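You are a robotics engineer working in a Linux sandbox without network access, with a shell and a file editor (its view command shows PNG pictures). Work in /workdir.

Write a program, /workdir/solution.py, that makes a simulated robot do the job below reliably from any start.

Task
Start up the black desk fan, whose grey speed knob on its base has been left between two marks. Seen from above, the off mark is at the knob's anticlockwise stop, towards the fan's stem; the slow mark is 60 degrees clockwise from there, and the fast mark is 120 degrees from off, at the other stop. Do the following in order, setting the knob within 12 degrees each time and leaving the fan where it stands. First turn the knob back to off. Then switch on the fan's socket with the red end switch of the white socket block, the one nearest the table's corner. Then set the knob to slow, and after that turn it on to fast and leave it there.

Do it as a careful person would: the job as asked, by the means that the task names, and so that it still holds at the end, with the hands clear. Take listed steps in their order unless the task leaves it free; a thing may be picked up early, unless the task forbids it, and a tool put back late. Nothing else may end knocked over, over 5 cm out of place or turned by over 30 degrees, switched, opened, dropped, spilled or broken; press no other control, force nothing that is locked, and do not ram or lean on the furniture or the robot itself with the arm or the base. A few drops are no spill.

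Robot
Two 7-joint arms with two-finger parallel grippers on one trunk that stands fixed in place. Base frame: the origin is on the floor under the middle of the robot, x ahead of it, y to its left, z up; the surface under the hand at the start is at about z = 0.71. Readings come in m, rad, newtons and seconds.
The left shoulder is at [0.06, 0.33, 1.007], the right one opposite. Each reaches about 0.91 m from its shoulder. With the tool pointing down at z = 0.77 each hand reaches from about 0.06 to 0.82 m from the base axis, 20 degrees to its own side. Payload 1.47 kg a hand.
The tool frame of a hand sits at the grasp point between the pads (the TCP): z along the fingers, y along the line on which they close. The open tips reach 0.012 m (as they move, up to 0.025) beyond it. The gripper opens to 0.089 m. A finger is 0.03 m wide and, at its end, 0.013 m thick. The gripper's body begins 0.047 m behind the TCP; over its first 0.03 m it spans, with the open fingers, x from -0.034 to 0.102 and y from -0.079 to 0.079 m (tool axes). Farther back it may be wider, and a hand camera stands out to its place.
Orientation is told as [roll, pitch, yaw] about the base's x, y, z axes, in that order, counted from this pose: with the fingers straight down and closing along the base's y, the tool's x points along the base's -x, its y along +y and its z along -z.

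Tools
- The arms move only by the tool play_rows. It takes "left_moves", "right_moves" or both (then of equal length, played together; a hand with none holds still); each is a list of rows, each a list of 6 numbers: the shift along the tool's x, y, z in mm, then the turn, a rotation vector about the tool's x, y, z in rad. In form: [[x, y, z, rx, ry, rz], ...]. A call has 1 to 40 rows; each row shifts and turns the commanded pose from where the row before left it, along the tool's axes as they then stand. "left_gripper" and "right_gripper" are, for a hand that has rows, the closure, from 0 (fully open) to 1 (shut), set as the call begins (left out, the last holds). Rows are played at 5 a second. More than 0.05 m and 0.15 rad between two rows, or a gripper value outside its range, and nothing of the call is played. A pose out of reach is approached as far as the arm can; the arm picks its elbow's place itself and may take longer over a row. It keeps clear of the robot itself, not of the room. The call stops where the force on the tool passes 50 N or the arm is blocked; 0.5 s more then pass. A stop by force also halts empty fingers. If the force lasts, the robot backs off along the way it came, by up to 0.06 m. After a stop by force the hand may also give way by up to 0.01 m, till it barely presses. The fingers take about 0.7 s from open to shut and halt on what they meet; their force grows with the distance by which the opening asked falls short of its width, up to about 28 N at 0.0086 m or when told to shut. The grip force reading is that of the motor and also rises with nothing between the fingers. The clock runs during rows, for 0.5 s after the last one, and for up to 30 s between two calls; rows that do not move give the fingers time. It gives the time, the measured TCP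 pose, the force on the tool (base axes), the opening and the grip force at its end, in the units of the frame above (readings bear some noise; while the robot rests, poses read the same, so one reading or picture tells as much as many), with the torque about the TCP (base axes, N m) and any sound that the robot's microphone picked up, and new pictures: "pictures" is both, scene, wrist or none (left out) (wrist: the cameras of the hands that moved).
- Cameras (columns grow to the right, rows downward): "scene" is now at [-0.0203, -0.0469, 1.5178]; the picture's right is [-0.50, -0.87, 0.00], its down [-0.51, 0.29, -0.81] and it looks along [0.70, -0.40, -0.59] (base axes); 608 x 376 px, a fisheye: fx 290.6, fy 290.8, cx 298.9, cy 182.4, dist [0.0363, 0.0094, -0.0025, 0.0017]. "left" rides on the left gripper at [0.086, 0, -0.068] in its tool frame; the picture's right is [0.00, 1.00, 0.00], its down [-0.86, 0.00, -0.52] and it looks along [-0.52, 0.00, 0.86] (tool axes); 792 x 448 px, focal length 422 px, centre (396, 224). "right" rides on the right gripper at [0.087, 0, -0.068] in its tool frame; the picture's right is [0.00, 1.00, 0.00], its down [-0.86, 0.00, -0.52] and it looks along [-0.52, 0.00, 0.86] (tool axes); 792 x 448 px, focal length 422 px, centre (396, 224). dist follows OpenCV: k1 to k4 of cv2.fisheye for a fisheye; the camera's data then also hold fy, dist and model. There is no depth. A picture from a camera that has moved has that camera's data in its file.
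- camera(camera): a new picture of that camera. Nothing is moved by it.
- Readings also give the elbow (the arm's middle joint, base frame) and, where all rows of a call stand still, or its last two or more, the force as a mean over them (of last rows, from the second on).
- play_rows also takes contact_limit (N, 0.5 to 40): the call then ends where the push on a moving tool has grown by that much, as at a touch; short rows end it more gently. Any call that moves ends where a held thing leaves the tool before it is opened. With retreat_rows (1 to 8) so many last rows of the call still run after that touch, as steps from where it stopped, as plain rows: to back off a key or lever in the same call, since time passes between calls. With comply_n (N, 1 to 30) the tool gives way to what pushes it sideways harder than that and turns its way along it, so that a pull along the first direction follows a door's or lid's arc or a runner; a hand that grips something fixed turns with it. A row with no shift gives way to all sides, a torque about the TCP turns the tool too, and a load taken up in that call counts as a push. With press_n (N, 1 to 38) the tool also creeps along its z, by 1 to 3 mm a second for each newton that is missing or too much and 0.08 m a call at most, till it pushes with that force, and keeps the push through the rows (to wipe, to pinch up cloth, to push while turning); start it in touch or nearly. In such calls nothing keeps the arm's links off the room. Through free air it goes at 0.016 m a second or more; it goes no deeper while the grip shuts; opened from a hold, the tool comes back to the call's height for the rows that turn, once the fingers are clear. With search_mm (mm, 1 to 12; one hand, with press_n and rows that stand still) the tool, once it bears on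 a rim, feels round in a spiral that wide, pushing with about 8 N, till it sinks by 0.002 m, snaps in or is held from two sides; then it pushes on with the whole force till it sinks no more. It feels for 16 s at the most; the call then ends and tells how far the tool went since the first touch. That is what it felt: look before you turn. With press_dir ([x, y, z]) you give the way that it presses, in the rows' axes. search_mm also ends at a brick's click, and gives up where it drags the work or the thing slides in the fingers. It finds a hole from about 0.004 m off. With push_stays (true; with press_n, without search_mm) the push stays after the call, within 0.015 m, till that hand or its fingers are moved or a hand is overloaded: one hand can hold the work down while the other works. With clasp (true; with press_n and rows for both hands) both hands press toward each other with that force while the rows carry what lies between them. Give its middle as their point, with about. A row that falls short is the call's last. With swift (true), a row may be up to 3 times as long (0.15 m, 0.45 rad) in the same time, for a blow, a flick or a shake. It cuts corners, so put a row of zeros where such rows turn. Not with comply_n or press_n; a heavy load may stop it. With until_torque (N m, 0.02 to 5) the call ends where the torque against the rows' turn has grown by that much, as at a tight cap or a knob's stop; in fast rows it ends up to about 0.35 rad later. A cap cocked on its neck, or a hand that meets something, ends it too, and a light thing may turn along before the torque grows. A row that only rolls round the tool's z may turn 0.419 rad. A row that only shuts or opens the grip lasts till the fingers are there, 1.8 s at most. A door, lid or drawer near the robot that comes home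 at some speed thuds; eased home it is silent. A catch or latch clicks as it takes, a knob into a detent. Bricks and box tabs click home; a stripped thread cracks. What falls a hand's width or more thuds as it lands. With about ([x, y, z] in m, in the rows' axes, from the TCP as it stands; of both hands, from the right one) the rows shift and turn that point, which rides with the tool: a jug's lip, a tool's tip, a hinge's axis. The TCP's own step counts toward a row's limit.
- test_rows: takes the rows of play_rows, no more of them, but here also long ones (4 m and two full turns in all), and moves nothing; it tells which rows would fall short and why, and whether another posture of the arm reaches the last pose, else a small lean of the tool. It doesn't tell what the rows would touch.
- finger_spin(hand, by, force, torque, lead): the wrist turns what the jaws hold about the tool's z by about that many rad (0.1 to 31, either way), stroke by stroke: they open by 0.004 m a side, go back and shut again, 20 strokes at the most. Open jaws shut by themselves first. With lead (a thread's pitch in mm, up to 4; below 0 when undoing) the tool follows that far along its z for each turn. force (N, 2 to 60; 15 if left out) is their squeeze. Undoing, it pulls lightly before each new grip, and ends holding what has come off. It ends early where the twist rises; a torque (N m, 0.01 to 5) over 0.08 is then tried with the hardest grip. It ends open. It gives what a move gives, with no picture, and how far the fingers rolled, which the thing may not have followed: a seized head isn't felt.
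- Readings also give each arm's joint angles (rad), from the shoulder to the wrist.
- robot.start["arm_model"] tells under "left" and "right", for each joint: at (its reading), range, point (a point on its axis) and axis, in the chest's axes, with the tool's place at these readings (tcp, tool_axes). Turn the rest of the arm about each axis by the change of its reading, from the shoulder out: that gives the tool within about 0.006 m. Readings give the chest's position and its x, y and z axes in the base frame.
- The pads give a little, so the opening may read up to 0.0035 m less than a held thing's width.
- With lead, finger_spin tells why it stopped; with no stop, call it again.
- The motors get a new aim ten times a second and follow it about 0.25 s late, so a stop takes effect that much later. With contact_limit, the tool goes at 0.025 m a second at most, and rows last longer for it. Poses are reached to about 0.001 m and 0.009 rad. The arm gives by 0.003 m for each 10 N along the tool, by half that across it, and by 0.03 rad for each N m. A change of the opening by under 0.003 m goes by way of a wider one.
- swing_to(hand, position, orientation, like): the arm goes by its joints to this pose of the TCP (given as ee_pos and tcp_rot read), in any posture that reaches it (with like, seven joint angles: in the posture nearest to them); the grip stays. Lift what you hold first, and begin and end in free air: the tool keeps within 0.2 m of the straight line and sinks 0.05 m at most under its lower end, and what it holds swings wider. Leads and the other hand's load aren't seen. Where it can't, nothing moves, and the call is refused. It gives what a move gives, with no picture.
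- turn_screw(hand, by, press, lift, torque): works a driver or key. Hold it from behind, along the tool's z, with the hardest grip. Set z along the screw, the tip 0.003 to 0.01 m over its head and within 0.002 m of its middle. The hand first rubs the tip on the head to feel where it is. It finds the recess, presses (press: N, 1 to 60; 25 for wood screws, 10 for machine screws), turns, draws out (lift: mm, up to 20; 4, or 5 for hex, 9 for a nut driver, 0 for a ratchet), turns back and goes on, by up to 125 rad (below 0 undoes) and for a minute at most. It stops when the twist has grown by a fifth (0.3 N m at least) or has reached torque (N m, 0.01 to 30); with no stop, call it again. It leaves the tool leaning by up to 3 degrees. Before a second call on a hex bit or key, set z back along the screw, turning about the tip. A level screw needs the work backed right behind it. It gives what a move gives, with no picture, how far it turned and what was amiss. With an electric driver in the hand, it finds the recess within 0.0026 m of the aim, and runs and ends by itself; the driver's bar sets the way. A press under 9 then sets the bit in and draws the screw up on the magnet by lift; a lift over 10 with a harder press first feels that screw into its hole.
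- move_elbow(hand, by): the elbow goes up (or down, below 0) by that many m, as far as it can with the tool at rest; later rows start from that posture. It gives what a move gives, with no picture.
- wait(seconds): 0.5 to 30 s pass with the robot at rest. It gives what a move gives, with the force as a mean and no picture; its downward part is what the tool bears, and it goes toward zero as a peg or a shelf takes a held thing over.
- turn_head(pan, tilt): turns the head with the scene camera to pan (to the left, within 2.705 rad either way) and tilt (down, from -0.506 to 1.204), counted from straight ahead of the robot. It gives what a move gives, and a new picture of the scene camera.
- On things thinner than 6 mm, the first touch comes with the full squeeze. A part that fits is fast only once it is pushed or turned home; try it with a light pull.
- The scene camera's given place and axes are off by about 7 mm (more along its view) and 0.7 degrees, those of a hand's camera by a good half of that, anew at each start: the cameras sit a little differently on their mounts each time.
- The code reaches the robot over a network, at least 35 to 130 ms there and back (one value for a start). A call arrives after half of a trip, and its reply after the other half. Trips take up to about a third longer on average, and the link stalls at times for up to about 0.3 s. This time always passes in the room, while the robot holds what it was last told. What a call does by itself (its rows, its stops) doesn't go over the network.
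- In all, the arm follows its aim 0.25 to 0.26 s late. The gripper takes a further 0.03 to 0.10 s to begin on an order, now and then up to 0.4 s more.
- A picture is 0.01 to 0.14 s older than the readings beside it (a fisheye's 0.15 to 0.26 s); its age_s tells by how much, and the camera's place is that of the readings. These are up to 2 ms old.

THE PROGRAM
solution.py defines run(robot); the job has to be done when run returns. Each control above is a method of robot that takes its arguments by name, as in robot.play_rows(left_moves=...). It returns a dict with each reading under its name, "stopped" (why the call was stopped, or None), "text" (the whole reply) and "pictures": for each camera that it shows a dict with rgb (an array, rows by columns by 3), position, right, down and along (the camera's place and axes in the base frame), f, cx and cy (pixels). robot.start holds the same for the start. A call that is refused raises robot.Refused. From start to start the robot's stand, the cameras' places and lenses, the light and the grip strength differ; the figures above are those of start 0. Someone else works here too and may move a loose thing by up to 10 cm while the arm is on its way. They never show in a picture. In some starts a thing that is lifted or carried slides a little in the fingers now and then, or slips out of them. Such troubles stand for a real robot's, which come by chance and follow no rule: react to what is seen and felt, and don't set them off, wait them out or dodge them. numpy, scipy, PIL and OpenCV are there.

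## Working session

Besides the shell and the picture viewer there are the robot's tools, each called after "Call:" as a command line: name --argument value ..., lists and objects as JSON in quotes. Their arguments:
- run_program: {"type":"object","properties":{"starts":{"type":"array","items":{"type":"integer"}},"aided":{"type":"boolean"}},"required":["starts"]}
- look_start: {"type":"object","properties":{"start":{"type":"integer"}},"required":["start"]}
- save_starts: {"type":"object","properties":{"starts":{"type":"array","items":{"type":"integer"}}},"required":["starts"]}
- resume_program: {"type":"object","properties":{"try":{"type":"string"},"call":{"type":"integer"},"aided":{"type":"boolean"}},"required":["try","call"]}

Start 0 reads:
time_s: 0.0
left_ee_pos: [0.423, 0.1877, 1.043]
left_tcp_rot: [0.0, 0.0, 0.0]
left_ft_force: [-0.1, -0.3, -0.1]
left_moment: [0.0, -0.01, 0.02]
left_finger_gap: 0.0889
left_gripper_force: 0.1
left_joint angles: [1.127, -0.387, -0.634, 2.126, -0.232, 1.34, -2.557]
left_elbow: [0.0567, 0.4061, 1.2938]
right_ee_pos: [0.4458, -0.1236, 1.0581]
right_tcp_rot: [0.0, 0.0, 0.0]
right_ft_force: [0.8, -0.1, 0.3]
right_moment: [0.0, 0.03, -0.03]
right_finger_gap: 0.0888
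right_gripper_force: 0.0
right_joint angles: [0.785, -0.148, -0.272, 1.934, -0.04, 1.351, -2.616]
right_elbow: [0.0749, -0.3329, 1.3011]
chest position: [-0.0, -0.0001, 1.007]
chest axes: [[1.0, 0.0, 0.0], [0.0, 1.0, 0.0], [0.0, 0.0, 1.0]]
head pan, tilt: [-0.522, 0.627]
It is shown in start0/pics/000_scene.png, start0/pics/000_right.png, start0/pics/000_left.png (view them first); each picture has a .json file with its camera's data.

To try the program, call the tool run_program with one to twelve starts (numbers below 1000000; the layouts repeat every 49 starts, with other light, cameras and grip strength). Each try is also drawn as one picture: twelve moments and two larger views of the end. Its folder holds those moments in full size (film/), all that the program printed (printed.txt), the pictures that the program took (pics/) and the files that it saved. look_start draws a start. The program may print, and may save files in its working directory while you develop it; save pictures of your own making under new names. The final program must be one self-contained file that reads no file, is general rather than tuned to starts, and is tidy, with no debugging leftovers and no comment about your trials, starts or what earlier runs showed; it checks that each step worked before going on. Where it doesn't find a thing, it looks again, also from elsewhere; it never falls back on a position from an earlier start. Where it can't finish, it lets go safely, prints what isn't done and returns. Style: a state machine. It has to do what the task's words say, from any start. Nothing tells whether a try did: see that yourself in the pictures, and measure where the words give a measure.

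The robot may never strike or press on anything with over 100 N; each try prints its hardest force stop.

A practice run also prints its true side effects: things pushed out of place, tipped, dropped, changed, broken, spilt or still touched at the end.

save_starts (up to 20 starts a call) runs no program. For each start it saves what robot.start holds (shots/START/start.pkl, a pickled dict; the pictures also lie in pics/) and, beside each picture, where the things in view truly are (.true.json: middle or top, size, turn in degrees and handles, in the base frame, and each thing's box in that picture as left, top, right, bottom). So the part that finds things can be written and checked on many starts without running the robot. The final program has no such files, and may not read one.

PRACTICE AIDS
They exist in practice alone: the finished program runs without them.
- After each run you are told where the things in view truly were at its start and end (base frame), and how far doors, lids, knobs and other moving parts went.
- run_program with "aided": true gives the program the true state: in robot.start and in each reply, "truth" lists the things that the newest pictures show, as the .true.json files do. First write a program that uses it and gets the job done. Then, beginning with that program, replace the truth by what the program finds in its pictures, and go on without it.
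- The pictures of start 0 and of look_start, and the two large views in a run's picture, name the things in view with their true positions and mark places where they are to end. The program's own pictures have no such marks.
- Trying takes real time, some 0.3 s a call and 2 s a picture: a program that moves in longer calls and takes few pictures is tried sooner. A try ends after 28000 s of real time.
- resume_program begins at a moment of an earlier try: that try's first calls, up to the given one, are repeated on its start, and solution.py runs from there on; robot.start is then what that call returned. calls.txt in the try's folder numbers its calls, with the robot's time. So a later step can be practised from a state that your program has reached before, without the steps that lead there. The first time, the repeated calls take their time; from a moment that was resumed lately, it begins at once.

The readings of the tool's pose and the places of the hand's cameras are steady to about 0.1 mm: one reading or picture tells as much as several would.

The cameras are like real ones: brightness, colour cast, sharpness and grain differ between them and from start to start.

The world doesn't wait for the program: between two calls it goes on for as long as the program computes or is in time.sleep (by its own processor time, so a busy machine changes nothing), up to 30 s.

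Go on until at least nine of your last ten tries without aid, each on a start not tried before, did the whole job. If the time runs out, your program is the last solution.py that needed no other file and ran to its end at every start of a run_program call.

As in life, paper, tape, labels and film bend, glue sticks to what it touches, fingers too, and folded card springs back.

```bash
cd /workdir; ls -laR . | head -50; cat start0/pics/*.json; nproc; free -g; python3 -c "import cv2, scipy, numpy; print(cv2.__version__, scipy.__version__, numpy.__version__)"; pip list 2>/dev/null
```

```text
.:
total 16
drwxr-xr-x  4 agent agent 4096 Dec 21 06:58 .
drwxr-xr-x 22 root  root  4096 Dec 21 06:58 ..
drwxr-xr-x  2 agent agent 4096 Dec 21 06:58 pics
drwxr-xr-x  3 agent agent 4096 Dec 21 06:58 start0

./pics:
total 8
drwxr-xr-x 2 agent agent 4096 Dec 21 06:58 .
drwxr-xr-x 4 agent agent 4096 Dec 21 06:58 ..

./start0:
total 12
drwxr-xr-x 3 agent agent 4096 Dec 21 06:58 .
drwxr-xr-x 4 agent agent 4096 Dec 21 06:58 ..
drwxr-xr-x 2 agent agent 4096 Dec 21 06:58 pics

./start0/pics:
total 1164
drwxr-xr-x 2 agent agent   4096 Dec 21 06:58 .
drwxr-xr-x 3 agent agent   4096 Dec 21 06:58 ..
-rw-r--r-- 1 agent agent    195 Jan  1  1970 000_left.json
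-rw-r--r-- 1 agent agent 402404 Jan  1  1970 000_left.png
-rw-r--r-- 1 agent agent    196 Jan  1  1970 000_right.json
-rw-r--r-- 1 agent agent 438679 Jan  1  1970 000_right.png
-rw-r--r-- 1 agent agent    277 Jan  1  1970 000_scene.json
-rw-r--r-- 1 agent agent 319620 Jan  1  1970 000_scene.png
{"position": [0.3366, 0.1874, 1.1108], "right": [-0.0018, 1.0, 0.0009], "down": [0.8566, 0.0011, 0.5159], "along": [0.5159, 0.0017, -0.8566], "f": 422.5, "cx": 396.0, "cy": 224.0, "age_s": 0.108}{"position": [0.3592, -0.1232, 1.1258], "right": [-0.0014, 1.0, 0.0008], "down": [0.8564, 0.0008, 0.5163], "along": [0.5163, 0.0014, -0.8564], "f": 422.5, "cx": 396.0, "cy": 224.0, "age_s": 0.115}{"position": [-0.0203, -0.0469, 1.5178], "right": [-0.4979, -0.8672, 0.0], "down": [-0.5081, 0.2917, -0.8104], "along": [0.7028, -0.4035, -0.5859], "f": 290.6, "cx": 298.9, "cy": 182.4, "fy": 290.8, "dist": [0.0363, 0.0094, -0.0025, 0.0017], "model": "fisheye", "age_s": 0.203}2
               total        used        free      shared  buff/cache   available
Mem:               3           0           3           0           0           3
Swap:              0           0           0
4.12.0 1.16.1 2.3.5
```

View /workdir/start0/pics/000_scene.png

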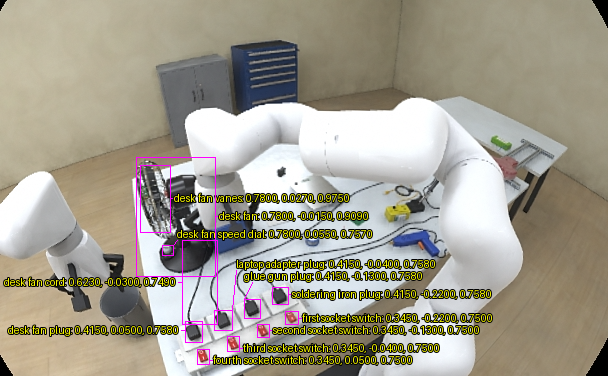

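View /workdir/start0/pics/000_right.png

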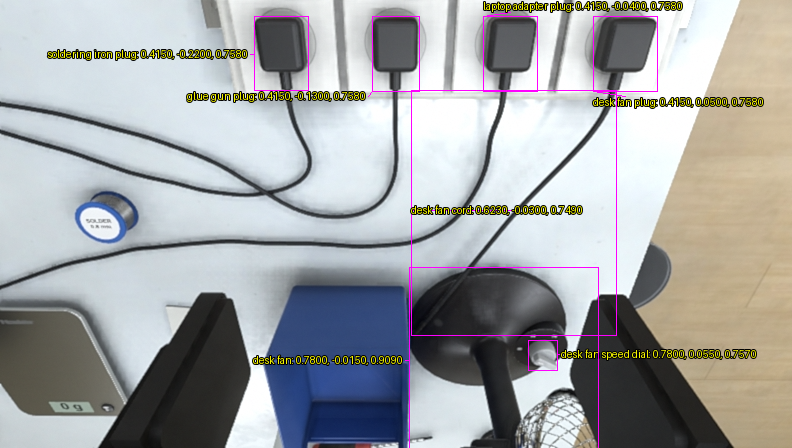

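View /workdir/start0/pics/000_left.png

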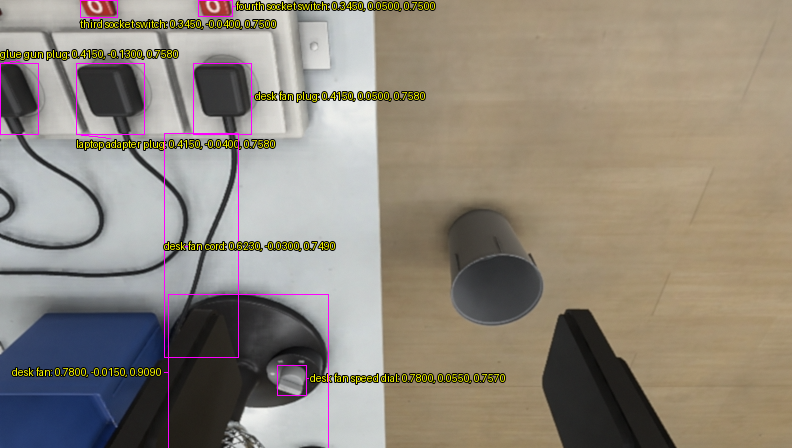

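Call:
save_starts --starts '[0,1,2,3,4,5,6,7,8,9,10,11,12,13,14,15,16,17,18,19]'

```text
shots/0: start.pkl, pics/000_scene.true.json, pics/000_right.true.json, pics/000_left.true.json
shots/1: start.pkl, pics/000_scene.true.json, pics/000_right.true.json, pics/000_left.true.json
shots/2: start.pkl, pics/000_scene.true.json, pics/000_right.true.json, pics/000_left.true.json
shots/3: start.pkl, pics/000_scene.true.json, pics/000_right.true.json, pics/000_left.true.json
shots/4: start.pkl, pics/000_scene.true.json, pics/000_right.true.json, pics/000_left.true.json
shots/5: start.pkl, pics/000_scene.true.json, pics/000_right.true.json, pics/000_left.true.json
shots/6: start.pkl, pics/000_scene.true.json, pics/000_right.true.json, pics/000_left.true.json
shots/7: start.pkl, pics/000_scene.true.json, pics/000_right.true.json, pics/000_left.true.json
shots/8: start.pkl, pics/000_scene.true.json, pics/000_right.true.json, pics/000_left.true.json
shots/9: start.pkl, pics/000_scene.true.json, pics/000_right.true.json, pics/000_left.true.json
shots/10: start.pkl, pics/000_scene.true.json, pics/000_right.true.json, pics/000_left.true.json
shots/11: start.pkl, pics/000_scene.true.json, pics/000_right.true.json, pics/000_left.true.json
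shots/12: start.pkl, pics/000_scene.true.json, pics/000_right.true.json, pics/000_left.true.json
shots/13: start.pkl, pics/000_scene.true.json, pics/000_right.true.json, pics/000_left.true.json
shots/14: start.pkl, pics/000_scene.true.json, pics/000_right.true.json, pics/000_left.true.json
shots/15: start.pkl, pics/000_scene.true.json, pics/000_right.true.json, pics/000_left.true.json
shots/16: start.pkl, pics/000_scene.true.json, pics/000_right.true.json, pics/000_left.true.json
shots/17: start.pkl, pics/000_scene.true.json, pics/000_right.true.json, pics/000_left.true.json
shots/18: start.pkl, pics/000_scene.true.json, pics/000_right.true.json, pics/000_left.true.json
shots/19: start.pkl, pics/000_scene.true.json, pics/000_right.true.json, pics/000_left.true.json
```

Call:
look_start --start 1

```text
time_s: 0.0
left_ee_pos: [0.4363, 0.1543, 1.0284]
left_tcp_rot: [0.0, 0.0, 0.0]
left_ft_force: [-0.3, -0.5, 0.1]
left_moment: [-0.01, 0.0, 0.03]
left_finger_gap: 0.0887
left_gripper_force: 0.1
left_joint angles: [0.696, -0.218, -0.236, 2.089, -0.052, 1.265, -2.658]
left_elbow: [0.0558, 0.3481, 1.304]
right_ee_pos: [0.4284, -0.1753, 1.0591]
right_tcp_rot: [0.0, -0.002, 0.0]
right_ft_force: [0.1, -0.3, 0.7]
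right_moment: [0.0, 0.03, -0.02]
right_finger_gap: 0.0889
right_gripper_force: 0.1
right_joint angles: [1.461, -0.463, -0.859, 2.044, -0.349, 1.421, -2.429]
right_elbow: [0.0911, -0.4314, 1.2827]
chest position: [0.0001, 0.0002, 1.007]
chest axes: [[1.0, 0.0004, 0.0], [-0.0004, 1.0, 0.0], [0.0, 0.0, 1.0]]
head pan, tilt: [0.01, 0.635]
pictures: runs/002_start1/pics/000_scene.png, runs/002_start1/pics/000_right.png, runs/002_start1/pics/000_left.png
```

Call:
save_starts --starts '[20,21,22,23,24,25,26,27,28,29,30,31,32,33,34]'

```text
shots/20: start.pkl, pics/000_scene.true.json, pics/000_right.true.json, pics/000_left.true.json
shots/21: start.pkl, pics/000_scene.true.json, pics/000_right.true.json, pics/000_left.true.json
shots/22: start.pkl, pics/000_scene.true.json, pics/000_right.true.json, pics/000_left.true.json
shots/23: start.pkl, pics/000_scene.true.json, pics/000_right.true.json, pics/000_left.true.json
shots/24: start.pkl, pics/000_scene.true.json, pics/000_right.true.json, pics/000_left.true.json
shots/25: start.pkl, pics/000_scene.true.json, pics/000_right.true.json, pics/000_left.true.json
shots/26: start.pkl, pics/000_scene.true.json, pics/000_right.true.json, pics/000_left.true.json
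shots/27: start.pkl, pics/000_scene.true.json, pics/000_right.true.json, pics/000_left.true.json
shots/28: start.pkl, pics/000_scene.true.json, pics/000_right.true.json, pics/000_left.true.json
shots/29: start.pkl, pics/000_scene.true.json, pics/000_right.true.json, pics/000_left.true.json
shots/30: start.pkl, pics/000_scene.true.json, pics/000_right.true.json, pics/000_left.true.json
shots/31: start.pkl, pics/000_scene.true.json, pics/000_right.true.json, pics/000_left.true.json
shots/32: start.pkl, pics/000_scene.true.json, pics/000_right.true.json, pics/000_left.true.json
shots/33: start.pkl, pics/000_scene.true.json, pics/000_right.true.json, pics/000_left.true.json
shots/34: start.pkl, pics/000_scene.true.json, pics/000_right.true.json, pics/000_left.true.json
```

```bash
cd /workdir; ls shots/0/pics; cat shots/0/pics/000_scene.true.json; echo; python3 -c "
import pickle
s=pickle.load(open('shots/0/start.pkl','rb'))
for k,v in s.items():
    if k=='pictures':
        for c,p in v.items(): print(c,{a:(b if a!='rgb' else b.shape) for a,b in p.items()})
    else: print(k,repr(v))
"
```

```text
000_left.json
000_left.png
000_left.true.json
000_right.json
000_right.png
000_right.true.json
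000_scene.json
000_scene.png
000_scene.true.json
{"time_s": 0.0, "things": [{"name": "desk fan speed dial", "centre": [0.78, 0.055, 0.757], "handles": [[0.78, 0.055, 0.756]], "moves": "turns", "axis": [0.0, 0.0, -1.0], "pivot": [0.78, 0.055, 0.746], "now": 30.0, "shut_open": [0.0, 120.0], "box": [162, 245, 173, 255]}, {"name": "fourth socket switch", "centre": [0.345, 0.05, 0.75], "handles": [[0.335, 0.05, 0.757]], "moves": "turns", "axis": [0.0, -1.0, 0.0], "pivot": [0.344, 0.05, 0.747], "now": -10.0, "shut_open": [-10.0, 10.0], "box": [197, 349, 209, 364]}, {"name": "glue gun plug", "centre": [0.415, -0.13, 0.758], "size": [0.036, 0.04, 0.043], "yaw": 90.0, "tilt": 0, "foot_top_z": [0.736, 0.779], "box": [244, 299, 260, 318]}, {"name": "laptop adapter plug", "centre": [0.415, -0.04, 0.758], "size": [0.036, 0.04, 0.043], "yaw": 90.0, "tilt": 0, "foot_top_z": [0.736, 0.779], "box": [214, 310, 232, 330]}, {"name": "soldering iron plug", "centre": [0.415, -0.22, 0.758], "size": [0.036, 0.04, 0.043], "yaw": 90.0, "tilt": 0, "foot_top_z": [0.736, 0.779], "box": [272, 287, 288, 304]}, {"name": "desk fan plug", "centre": [0.415, 0.05, 0.758], "size": [0.036, 0.04, 0.043], "yaw": 90.0, "tilt": 0, "foot_top_z": [0.736, 0.779], "box": [185, 321, 202, 342]}, {"name": "second socket switch", "centre": [0.345, -0.13, 0.75], "handles": [[0.335, -0.13, 0.757]], "moves": "turns", "axis": [0.0, -1.0, 0.0], "pivot": [0.344, -0.13, 0.747], "now": -10.0, "shut_open": [-10.0, 10.0], "box": [257, 324, 269, 337]}, {"name": "third socket switch", "centre": [0.345, -0.04, 0.75], "handles": [[0.335, -0.04, 0.757]], "moves": "turns", "axis": [0.0, -1.0, 0.0], "pivot": [0.344, -0.04, 0.747], "now": -10.0, "shut_open": [-10.0, 10.0], "box": [227, 336, 239, 351]}, {"name": "first socket switch", "centre":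 [0.345, -0.22, 0.75], "handles": [[0.335, -0.22, 0.757]], "moves": "turns", "axis": [0.0, -1.0, 0.0], "pivot": [0.344, -0.22, 0.747], "now": -10.0, "shut_open": [-10.0, 10.0], "box": [285, 311, 298, 324]}, {"name": "desk fan cord", "centre": [0.623, -0.03, 0.749], "corners": [[0.448, 0.05, 0.769], [0.772, -0.107, 0.728], [0.78, -0.088, 0.722], [0.448, 0.05, 0.769]], "top_z": 0.77, "box": [182, 240, 217, 324]}, {"name": "desk fan vanes", "centre": [0.78, 0.027, 0.975], "moves": "turns", "axis": [0.0, -1.0, 0.0], "pivot": [0.78, 0.0, 0.975], "now": 0.3, "shut_open": [0.0, 180.0], "box": [140, 165, 170, 232]}, {"name": "desk fan", "centre": [0.78, -0.015, 0.909], "size": [0.268, 0.22, 0.399], "yaw": 180.0, "tilt": 0, "foot_top_z": [0.71, 1.109], "handles": [[0.78, -0.01, 0.847]], "box": [136, 157, 215, 276]}]}
stopped None
text 'time_s: 0.0\nleft_ee_pos: [0.423, 0.1877, 1.043]\nleft_tcp_rot: [0.0, 0.0, 0.0]\nleft_ft_force: [-0.1, -0.3, -0.1]\nleft_moment: [0.0, -0.01, 0.02]\nleft_finger_gap: 0.0889\nleft_gripper_force: 0.1\nleft_joint angles: [1.127, -0.387, -0.634, 2.126, -0.232, 1.34, -2.557]\nleft_elbow: [0.0567, 0.4061, 1.2938]\nright_ee_pos: [0.4458, -0.1236, 1.0581]\nright_tcp_rot: [0.0, 0.0, 0.0]\nright_ft_force: [0.8, -0.1, 0.3]\nright_moment: [0.0, 0.03, -0.03]\nright_finger_gap: 0.0888\nright_gripper_force: 0.0\nright_joint angles: [0.785, -0.148, -0.272, 1.934, -0.04, 1.351, -2.616]\nright_elbow: [0.0749, -0.3329, 1.3011]\nchest position: [-0.0, -0.0001, 1.007]\nchest axes: [[1.0, 0.0, 0.0], [0.0, 1.0, 0.0], [0.0, 0.0, 1.0]]\nhead pan, tilt: [-0.522, 0.627]'
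time_s 0.0
left_ee_pos [0.423, 0.1877, 1.043]
left_tcp_rot [0.0, 0.0, 0.0]
left_ft_force [-0.1, -0.3, -0.1]
left_moment [0.0, -0.01, 0.02]
left_finger_gap 0.0889
left_gripper_force 0.1
left_joint angles [1.127, -0.387, -0.634, 2.126, -0.232, 1.34, -2.557]
left_elbow [0.0567, 0.4061, 1.2938]
right_ee_pos [0.4458, -0.1236, 1.0581]
right_tcp_rot [0.0, 0.0, 0.0]
right_ft_force [0.8, -0.1, 0.3]
right_moment [0.0, 0.03, -0.03]
right_finger_gap 0.0888
right_gripper_force 0.0
right_joint angles [0.785, -0.148, -0.272, 1.934, -0.04, 1.351, -2.616]
right_elbow [0.0749, -0.3329, 1.3011]
chest position [-0.0, -0.0001, 1.007]
chest axes [[1.0, 0.0, 0.0], [0.0, 1.0, 0.0], [0.0, 0.0, 1.0]]
head pan, tilt [-0.522, 0.627]
scene {'position': array([-0.0203, -0.0469,  1.5178]), 'right': array([-0.4979, -0.8672,  0.    ]), 'down': array([-0.5081,  0.2917, -0.8104]), 'along': array([ 0.7028, -0.4035, -0.5859]), 'f': 290.6, 'cx': 298.9, 'cy': 182.4, 'fy': 290.8, 'dist': array([ 0.0363,  0.0094, -0.0025,  0.0017]), 'model': 'fisheye', 'age_s': 0.203, 'rgb': (376, 608, 3)}
right {'position': array([ 0.3592, -0.1232,  1.1258]), 'right': array([-1.4e-03,  1.0e+00,  8.0e-04]), 'down': array([8.564e-01, 8.000e-04, 5.163e-01]), 'along': array([ 0.5163,  0.0014, -0.8564]), 'f': 422.5, 'cx': 396.0, 'cy': 224.0, 'age_s': 0.115, 'rgb': (448, 792, 3)}
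left {'position': array([0.3366, 0.1874, 1.1108]), 'right': array([-1.8e-03,  1.0e+00,  9.0e-04]), 'down': array([0.8566, 0.0011, 0.5159]), 'along': array([ 0.5159,  0.0017, -0.8566]), 'f': 422.5, 'cx': 396.0, 'cy': 224.0, 'age_s': 0.108, 'rgb': (448, 792, 3)}
arm_model {'left': {'at': [1.12678, -0.38816, -0.63286, 2.12494, -0.23195, 1.34111, -2.55761], 'range': [[-3.05433, 3.05433], [-2.02458, 2.05949], [-3.05433, 3.05433], [-0.05236, 3.15905], [-3.05433, 3.05433], [-1.65806, 3.10669], [-3.05433, 3.05433]], 'point': [[0.06, 0.33, 0.0], [0.06, 0.33, 0.0], [0.0124, 0.4301, 0.2712], [0.0572, 0.4081, 0.2872], [0.3596, 0.2296, 0.2827], [0.3596, 0.2296, 0.2827], [0.423, 0.1877, 0.1857]], 'axis': [[0.0, 0.0, -1.0], [0.903, 0.4296, 0.0], [0.1626, -0.3418, -0.9256], [0.493, 0.8408, -0.2238], [-0.8123, 0.5369, 0.2277], [0.5514, 0.8343, 0.0], [0.0, 0.0, 1.0]], 'slides': [False, False, False, False, False, False, False], 'tcp': [0.423, 0.1877, 0.0359], 'tool_axes': [[-1.0, 0.0, 0.0], [0.0, 1.0, 0.0], [0.0, 0.0, -1.0]]}, 'right': {'at': [0.78522, -0.148, -0.27192, 1.934, -0.04067, 1.35036, -2.61642], 'range': [[-3.05433, 3.05433], [-2.02458, 2.05949], [-3.05433, 3.05433], [-0.05236, 3.15905], [-3.05433, 3.05433], [-1.65806, 3.10669], [-3.05433, 3.05433]], 'point': [[0.06, -0.33, 0.0], [0.06, -0.33, 0.0], [0.0295, -0.3605, 0.2898], [0.0748, -0.3351, 0.2973], [0.3802, -0.1618, 0.2979], [0.3802, -0.1618, 0.2979], [0.446, -0.1237, 0.2009]], 'axis': [[0.0, 0.0, 1.0], [-0.707, 0.7072, 0.0], [-0.1043, -0.1042, 0.9891], [-0.4933, 0.869, 0.0396], [0.8443, 0.4892, -0.2187], [-0.5014, 0.8652, 0.0], [0.0, 0.0, -1.0]], 'slides': [False, False, False, False, False, False, False], 'tcp': [0.446, -0.1237, 0.0511], 'tool_axes': [[-1.0, 0.0, 0.0], [0.0, 1.0, 0.0], [0.0, 0.0, -1.0]]}}
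```

View /workdir/runs/002_start1/pics/000_scene.png

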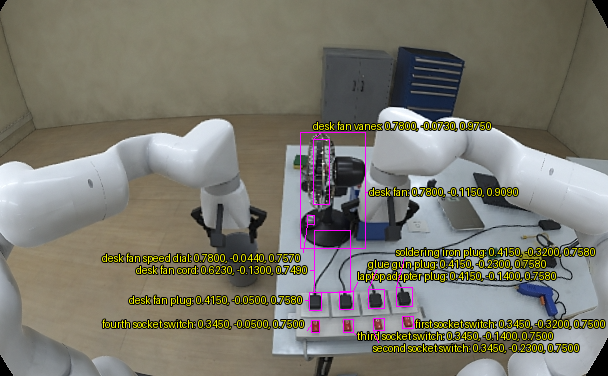

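Call:
save_starts --starts '[35,36,37,38,39,40,41,42,43,44,45,46,47,48]'

```text
shots/35: start.pkl, pics/000_scene.true.json, pics/000_right.true.json, pics/000_left.true.json
shots/36: start.pkl, pics/000_scene.true.json, pics/000_right.true.json, pics/000_left.true.json
shots/37: start.pkl, pics/000_scene.true.json, pics/000_right.true.json, pics/000_left.true.json
shots/38: start.pkl, pics/000_scene.true.json, pics/000_right.true.json, pics/000_left.true.json
shots/39: start.pkl, pics/000_scene.true.json, pics/000_right.true.json, pics/000_left.true.json
shots/40: start.pkl, pics/000_scene.true.json, pics/000_right.true.json, pics/000_left.true.json
shots/41: start.pkl, pics/000_scene.true.json, pics/000_right.true.json, pics/000_left.true.json
shots/42: start.pkl, pics/000_scene.true.json, pics/000_right.true.json, pics/000_left.true.json
shots/43: start.pkl, pics/000_scene.true.json, pics/000_right.true.json, pics/000_left.true.json
shots/44: start.pkl, pics/000_scene.true.json, pics/000_right.true.json, pics/000_left.true.json
shots/45: start.pkl, pics/000_scene.true.json, pics/000_right.true.json, pics/000_left.true.json
shots/46: start.pkl, pics/000_scene.true.json, pics/000_right.true.json, pics/000_left.true.json
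shots/47: start.pkl, pics/000_scene.true.json, pics/000_right.true.json, pics/000_left.true.json
shots/48: start.pkl, pics/000_scene.true.json, pics/000_right.true.json, pics/000_left.true.json
```

```bash
cd /workdir; cat > tab.py <<'E'
import json,pickle,glob,os,sys
for i in sorted(int(d) for d in os.listdir('shots')):
    T={}
    for c in ('scene','left','right'):
        for t in json.load(open(f'shots/{i}/pics/000_{c}.true.json'))['things']:
            T.setdefault(t['name'],t).setdefault('in',[]).append(c[0])
    s=pickle.load(open(f'shots/{i}/start.pkl','rb'))
    d=T.get('desk fan speed dial',{});f=T.get('desk fan',{});w=T.get('fourth socket switch',{});w1=T.get('first socket switch',{});p=T.get('desk fan plug',{})
    print(i,'dial',d.get('pivot'),d.get('now'),''.join(d.get('in',[])),'fan',f.get('centre'),f.get('yaw'),'sw4',w.get('pivot'),w.get('axis'),w.get('now'),''.join(w.get('in',[])),'plug',p.get('centre'),'L',s['left_ee_pos'],'R',s['right_ee_pos'],s['head pan, tilt'])
E
python3 tab.py
```

```text
0 dial [0.78, 0.055, 0.746] 30.0 slr fan [0.78, -0.015, 0.909] 180.0 sw4 [0.344, 0.05, 0.747] [0.0, -1.0, 0.0] -10.0 slr plug [0.415, 0.05, 0.758] L [0.423, 0.1877, 1.043] R [0.4458, -0.1236, 1.0581] [-0.522, 0.627]
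1 dial [0.78, -0.044, 0.746] 30.0 slr fan [0.78, -0.115, 0.909] 180.0 sw4 [0.344, -0.05, 0.747] [0.0, -1.0, 0.0] -10.0 slr plug [0.415, -0.05, 0.758] L [0.4363, 0.1543, 1.0284] R [0.4284, -0.1753, 1.0591] [0.01, 0.635]
2 dial [0.73, 0.006, 0.746] 30.0 slr fan [0.73, -0.065, 0.909] 180.0 sw4 [0.294, 0.0, 0.747] [0.0, -1.0, 0.0] -10.0 slr plug [0.365, 0.0, 0.758] L [0.4183, 0.1984, 1.071] R [0.4388, -0.1478, 1.062] [0.323, 0.782]
3 dial [0.83, 0.006, 0.746] 30.0 slr fan None None sw4 [0.394, 0.0, 0.747] [0.0, -1.0, 0.0] -10.0 slr plug [0.465, 0.0, 0.758] L [0.4063, 0.2215, 1.1] R [0.418, -0.1986, 1.0313] [-0.379, 0.688]
4 dial [0.78, 0.006, 0.746] 30.0 slr fan [0.78, -0.065, 0.909] 180.0 sw4 [0.344, 0.0, 0.747] [0.0, -1.0, 0.0] -10.0 slr plug [0.415, 0.0, 0.758] L [0.4234, 0.1866, 1.0199] R [0.4326, -0.1645, 1.0357] [-0.147, 1.19]
5 dial [0.78, 0.056, 0.746] 30.0 slr fan [0.78, -0.015, 0.909] 180.0 sw4 [0.344, 0.05, 0.747] [0.0, -1.0, 0.0] -10.0 slr plug [0.415, 0.05, 0.758] L [0.3502, 0.1752, 1.1146] R [0.4404, -0.1425, 1.0211] [0.38, 1.002]
6 dial [0.78, -0.044, 0.746] 30.0 slr fan [0.78, -0.115, 0.909] 180.0 sw4 [0.344, -0.05, 0.747] [0.0, -1.0, 0.0] -10.0 slr plug [0.415, -0.05, 0.758] L [0.3669, 0.1366, 1.09] R [0.4223, -0.1892, 1.0463] [0.579, 0.922]
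7 dial [0.73, 0.006, 0.746] 30.0 slr fan [0.73, -0.065, 0.909] 180.0 sw4 [0.294, 0.0, 0.747] [0.0, -1.0, 0.0] -10.0 slr plug [0.365, 0.0, 0.758] L [0.428, 0.1761, 1.0594] R [0.4333, -0.1634, 1.055] [0.318, 1.201]
8 dial [0.83, 0.005, 0.746] 30.0 slr fan None None sw4 [0.394, 0.0, 0.747] [0.0, -1.0, 0.0] -10.0 slr plug [0.465, 0.0, 0.758] L [0.3571, 0.1605, 1.0937] R [0.37, -0.1283, 1.1155] [-0.534, 0.969]
9 dial [0.78, 0.006, 0.746] 30.0 slr fan [0.78, -0.065, 0.909] 180.0 sw4 [0.344, 0.0, 0.747] [0.0, -1.0, 0.0] -10.0 slr plug [0.415, 0.0, 0.758] L [0.4158, 0.2035, 1.0829] R [0.4366, -0.1547, 1.0519] [-0.443, 1.002]
10 dial [0.78, 0.056, 0.746] 30.0 slr fan None None sw4 [0.344, 0.05, 0.747] [0.0, -1.0, 0.0] -10.0 slr plug [0.415, 0.05, 0.758] L [0.3364, 0.2003, 1.1135] R [0.3603, -0.153, 1.0894] [-0.038, 0.908]
11 dial [0.78, -0.044, 0.746] 30.0 slr fan None None sw4 [0.344, -0.05, 0.747] [0.0, -1.0, 0.0] -10.0 slr plug [0.415, -0.05, 0.758] L [0.4313, 0.1677, 1.0227] R [0.394, -0.2426, 1.1001] [0.19, 0.593]
12 dial [0.73, 0.006, 0.746] 30.0 slr fan [0.73, -0.065, 0.909] 180.0 sw4 [0.294, 0.0, 0.747] [0.0, -1.0, 0.0] -10.0 slr plug [0.365, 0.0, 0.758] L [0.3512, 0.1736, 1.1132] R [0.4428, -0.2135, 1.0375] [-0.037, 0.92]
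13 dial [0.83, 0.006, 0.746] 30.0 slr fan None None sw4 [0.394, 0.0, 0.747] [0.0, -1.0, 0.0] -10.0 slr plug [0.465, 0.0, 0.758] L [0.4248, 0.1837, 1.0437] R [0.4232, -0.1874, 1.0705] [-0.41, 1.066]
14 dial [0.78, 0.006, 0.746] 30.0 slr fan None None sw4 [0.344, 0.0, 0.747] [0.0, -1.0, 0.0] -10.0 slr plug [0.415, 0.0, 0.758] L [0.44, 0.144, 1.0552] R [0.365, -0.142, 1.1088] [-0.035, 0.614]
15 dial [0.78, 0.056, 0.746] 30.0 slr fan None None sw4 [0.344, 0.05, 0.747] [0.0, -1.0, 0.0] -10.0 slr plug [0.415, 0.05, 0.758] L [0.3938, 0.2432, 1.1099] R [0.3724, -0.1208, 1.0934] [0.347, 0.791]
16 dial [0.78, -0.044, 0.746] 30.0 slr fan [0.78, -0.115, 0.909] 180.0 sw4 [0.344, -0.05, 0.747] [0.0, -1.0, 0.0] -10.0 slr plug [0.415, -0.05, 0.758] L [0.4499, 0.1077, 1.0074] R [0.4377, -0.2629, 1.064] [-0.012, 0.703]
17 dial [0.73, 0.006, 0.746] 30.0 slr fan [0.73, -0.065, 0.909] 180.0 sw4 [0.294, 0.0, 0.747] [0.0, -1.0, 0.0] -10.0 slr plug [0.365, 0.0, 0.758] L [0.3681, 0.1337, 1.0937] R [0.4185, -0.1974, 1.0292] [0.284, 0.637]
18 dial [0.83, 0.006, 0.746] 30.0 slr fan [0.83, -0.065, 0.909] 180.0 sw4 [0.394, 0.0, 0.747] [0.0, -1.0, 0.0] -10.0 slr plug [0.465, 0.0, 0.758] L [0.4498, 0.2086, 1.072] R [0.4417, -0.1381, 1.0292] [-0.017, 0.572]
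19 dial [0.78, 0.005, 0.746] 30.0 slr fan None None sw4 [0.344, 0.0, 0.747] [0.0, -1.0, 0.0] -10.0 slr plug [0.415, 0.0, 0.758] L [0.3637, 0.1454, 1.1034] R [0.3558, -0.1635, 1.1105] [-0.253, 1.054]
20 dial [0.78, 0.055, 0.746] 30.0 slr fan None None sw4 [0.344, 0.05, 0.747] [0.0, -1.0, 0.0] -10.0 slr plug [0.415, 0.05, 0.758] L [0.4467, 0.2355, 1.0451] R [0.372, -0.1222, 1.1157] [0.073, 0.613]
21 dial [0.78, -0.044, 0.746] 30.0 slr fan None None sw4 [0.344, -0.05, 0.747] [0.0, -1.0, 0.0] -10.0 slr plug [0.415, -0.05, 0.758] L [0.369, 0.1312, 1.1109] R [0.4002, -0.2325, 1.0639] [0.414, 1.031]
22 dial [0.73, 0.005, 0.746] 30.0 slr fan [0.73, -0.065, 0.909] 180.0 sw4 [0.294, 0.0, 0.747] [0.0, -1.0, 0.0] -10.0 slr plug [0.365, 0.0, 0.758] L [0.4347, 0.1591, 1.0664] R [0.4681, -0.1533, 1.0212] [-0.412, 0.864]
23 dial [0.83, 0.006, 0.746] 30.0 slr fan None None sw4 [0.394, 0.0, 0.747] [0.0, -1.0, 0.0] -10.0 slr plug [0.465, 0.0, 0.758] L [0.4077, 0.2187, 1.0844] R [0.3718, -0.1229, 1.1059] [-0.063, 1.11]
24 dial [0.78, 0.006, 0.746] 30.0 slr fan [0.78, -0.065, 0.909] 180.0 sw4 [0.344, 0.0, 0.747] [0.0, -1.0, 0.0] -10.0 slr plug [0.415, 0.0, 0.758] L [0.4206, 0.1931, 1.0663] R [0.4393, -0.145, 1.0238] [-0.606, 1.201]
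25 dial [0.78, -0.044, 0.746] 30.0 slr fan None None sw4 [0.344, -0.05, 0.747] [0.0, -1.0, 0.0] -10.0 slr plug [0.415, -0.05, 0.758] L [0.4375, 0.1511, 1.0154] R [0.4078, -0.2185, 1.0983] [-0.508, 0.661]
26 dial [0.73, 0.005, 0.746] 30.0 slr fan None None sw4 [0.294, 0.0, 0.747] [0.0, -1.0, 0.0] -10.0 slr plug [0.365, 0.0, 0.758] L [0.4139, 0.2073, 1.0636] R [0.3526, -0.1709, 1.097] [-0.429, 0.845]
27 dial [0.83, 0.005, 0.746] 30.0 slr fan None None sw4 [0.394, 0.0, 0.747] [0.0, -1.0, 0.0] -10.0 slr plug [0.465, 0.0, 0.758] L [0.3575, 0.1602, 1.1147] R [0.3526, -0.1702, 1.1156] [0.499, 1.108]
28 dial [0.78, 0.006, 0.746] 30.0 slr fan [0.78, -0.065, 0.909] 180.0 sw4 [0.344, 0.0, 0.747] [0.0, -1.0, 0.0] -10.0 slr plug [0.415, 0.0, 0.758] L [0.4294, 0.173, 1.0477] R [0.4305, -0.17, 1.0392] [-0.422, 0.834]
29 dial [0.78, -0.044, 0.746] 30.0 slr fan None None sw4 [0.344, -0.05, 0.747] [0.0, -1.0, 0.0] -10.0 slr plug [0.415, -0.05, 0.758] L [0.3776, 0.1039, 1.0677] R [0.4179, -0.1987, 1.0793] [0.354, 1.127]
30 dial [0.73, 0.006, 0.746] 30.0 slr fan [0.73, -0.065, 0.909] 180.0 sw4 [0.294, 0.0, 0.747] [0.0, -1.0, 0.0] -10.0 slr plug [0.365, 0.0, 0.758] L [0.4108, 0.2129, 1.0674] R [0.4399, -0.1446, 1.0668] [-0.192, 1.033]
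31 dial [0.83, 0.006, 0.746] 30.0 slr fan None None sw4 [0.394, 0.0, 0.747] [0.0, -1.0, 0.0] -10.0 slr plug [0.465, 0.0, 0.758] L [0.3714, 0.1241, 1.1114] R [0.4082, -0.2182, 1.0301] [-0.188, 0.981]
32 dial [0.78, 0.006, 0.746] 30.0 slr fan [0.78, -0.065, 0.909] 180.0 sw4 [0.344, 0.0, 0.747] [0.0, -1.0, 0.0] -10.0 slr plug [0.415, 0.0, 0.758] L [0.4331, 0.1632, 1.0255] R [0.4161, -0.203, 1.0362] [-0.026, 0.681]
33 dial [0.78, -0.044, 0.746] 30.0 slr fan [0.78, -0.115, 0.909] 180.0 sw4 [0.344, -0.05, 0.747] [0.0, -1.0, 0.0] -10.0 slr plug [0.415, -0.05, 0.758] L [0.3783, 0.1011, 1.0893] R [0.4074, -0.2197, 1.0296] [-0.398, 0.897]
34 dial [0.73, 0.005, 0.746] 30.0 slr fan [0.73, -0.065, 0.909] 180.0 sw4 [0.294, 0.0, 0.747] [0.0, -1.0, 0.0] -10.0 slr plug [0.365, 0.0, 0.758] L [0.4392, 0.1462, 1.0299] R [0.3605, -0.1527, 1.1068] [0.536, 1.201]
35 dial [0.83, 0.006, 0.746] 30.0 slr fan None None sw4 [0.394, 0.0, 0.747] [0.0, -1.0, 0.0] -10.0 slr plug [0.465, 0.0, 0.758] L [0.4721, 0.2502, 1.0091] R [0.4328, -0.1639, 1.051] [-0.012, 0.672]
36 dial [0.78, 0.006, 0.746] 30.0 slr fan None None sw4 [0.344, 0.0, 0.747] [0.0, -1.0, 0.0] -10.0 slr plug [0.415, 0.0, 0.758] L [0.3638, 0.1446, 1.0883] R [0.409, -0.2173, 1.057] [-0.264, 0.881]
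37 dial [0.73, 0.005, 0.746] 30.0 slr fan [0.73, -0.065, 0.909] 180.0 sw4 [0.294, 0.0, 0.747] [0.0, -1.0, 0.0] -10.0 slr plug [0.365, 0.0, 0.758] L [0.4363, 0.1542, 1.0646] R [0.3449, -0.1853, 1.1032] [-0.216, 0.71]
38 dial [0.83, 0.006, 0.746] 30.0 slr fan None None sw4 [0.394, 0.0, 0.747] [0.0, -1.0, 0.0] -10.0 slr plug [0.465, 0.0, 0.758] L [0.3585, 0.1577, 1.0943] R [0.4266, -0.1798, 1.072] [-0.518, 1.115]
39 dial [0.78, 0.006, 0.746] 30.0 slr fan None None sw4 [0.344, 0.0, 0.747] [0.0, -1.0, 0.0] -10.0 slr plug [0.415, 0.0, 0.758] L [0.3481, 0.1789, 1.1109] R [0.4099, -0.2152, 1.0694] [-0.482, 0.801]
40 dial [0.83, 0.006, 0.746] 30.0 slr fan None None sw4 [0.394, 0.0, 0.747] [0.0, -1.0, 0.0] -10.0 slr plug [0.465, 0.0, 0.758] L [0.4358, 0.1553, 1.0585] R [0.4271, -0.1785, 1.057] [-0.431, 0.737]
41 dial [0.78, 0.006, 0.746] 30.0 slr fan None None sw4 [0.344, 0.0, 0.747] [0.0, -1.0, 0.0] -10.0 slr plug [0.415, 0.0, 0.758] L [0.3548, 0.1654, 1.0975] R [0.3734, -0.1179, 1.0745] [0.361, 1.196]
42 dial [0.78, 0.005, 0.746] 30.0 slr fan None None sw4 [0.344, 0.0, 0.747] [0.0, -1.0, 0.0] -10.0 slr plug [0.415, 0.0, 0.758] L [0.4458, 0.2284, 1.0448] R [0.3553, -0.1648, 1.0988] [0.035, 0.759]
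43 dial [0.78, 0.006, 0.746] 30.0 slr fan None None sw4 [0.344, 0.0, 0.747] [0.0, -1.0, 0.0] -10.0 slr plug [0.415, 0.0, 0.758] L [0.4245, 0.1843, 1.0175] R [0.3714, -0.124, 1.0912] [0.202, 0.82]
44 dial [0.78, 0.006, 0.746] 30.0 slr fan [0.78, -0.065, 0.909] 180.0 sw4 [0.344, 0.0, 0.747] [0.0, -1.0, 0.0] -10.0 slr plug [0.415, 0.0, 0.758] L [0.3472, 0.1807, 1.1016] R [0.4336, -0.1625, 1.0181] [0.539, 1.201]
45 dial [0.78, 0.006, 0.746] 30.0 slr fan [0.78, -0.065, 0.909] 180.0 sw4 [0.344, 0.0, 0.747] [0.0, -1.0, 0.0] -10.0 slr plug [0.415, 0.0, 0.758] L [0.4106, 0.2136, 1.0641] R [0.4388, -0.147, 1.0125] [0.421, 1.033]
46 dial [0.78, 0.005, 0.746] 30.0 slr fan None None sw4 [0.344, 0.0, 0.747] [0.0, -1.0, 0.0] -10.0 slr plug [0.415, 0.0, 0.758] L [0.3556, 0.1635, 1.1007] R [0.3686, -0.133, 1.1153] [0.407, 1.175]
47 dial [0.78, 0.006, 0.746] 30.0 slr fan None None sw4 [0.344, 0.0, 0.747] [0.0, -1.0, 0.0] -10.0 slr plug [0.415, 0.0, 0.758] L [0.4276, 0.1775, 1.0369] R [0.3733, -0.1184, 1.1066] [0.19, 1.075]
48 dial [0.78, 0.006, 0.746] 30.0 slr fan [0.78, -0.065, 0.909] 180.0 sw4 [0.344, 0.0, 0.747] [0.0, -1.0, 0.0] -10.0 slr plug [0.415, 0.0, 0.758] L [0.4384, 0.1484, 1.0329] R [0.4403, -0.143, 1.0537] [0.248, 0.689]
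```

```bash
cd /workdir; mkdir -p v; cat > mont.py <<'E'
import sys,cv2,numpy as np
def mont(files,out,cols=3,scale=1.0,crop=None):
    ims=[]
    for f in files:
        im=cv2.imread(f) if isinstance(f,str) else f
        if crop: im=im[crop[1]:crop[3],crop[0]:crop[2]]
        im=cv2.resize(im,None,fx=scale,fy=scale,interpolation=cv2.INTER_CUBIC if scale>1 else cv2.INTER_AREA)
        ims.append(im)
    h=max(i.shape[0] for i in ims);w=max(i.shape[1] for i in ims)
    rows=(len(ims)+cols-1)//cols
    M=np.zeros((rows*h,cols*w,3),np.uint8)
    for k,i in enumerate(ims): M[k//cols*h:k//cols*h+i.shape[0],k%cols*w:k%cols*w+i.shape[1]]=i
    cv2.imwrite(out,M)
if __name__=='__main__':
    mont(sys.argv[4:],sys.argv[1],int(sys.argv[2]),float(sys.argv[3]))
E
python3 mont.py v/a.png 3 1 shots/{1,2,3,4,5,16,18,32,35}/pics/000_scene.png; python3 mont.py v/b.png 3 0.8 shots/{1,2,3,4,5,16}/pics/000_{right,left}.png
```

```text
(no output)
```

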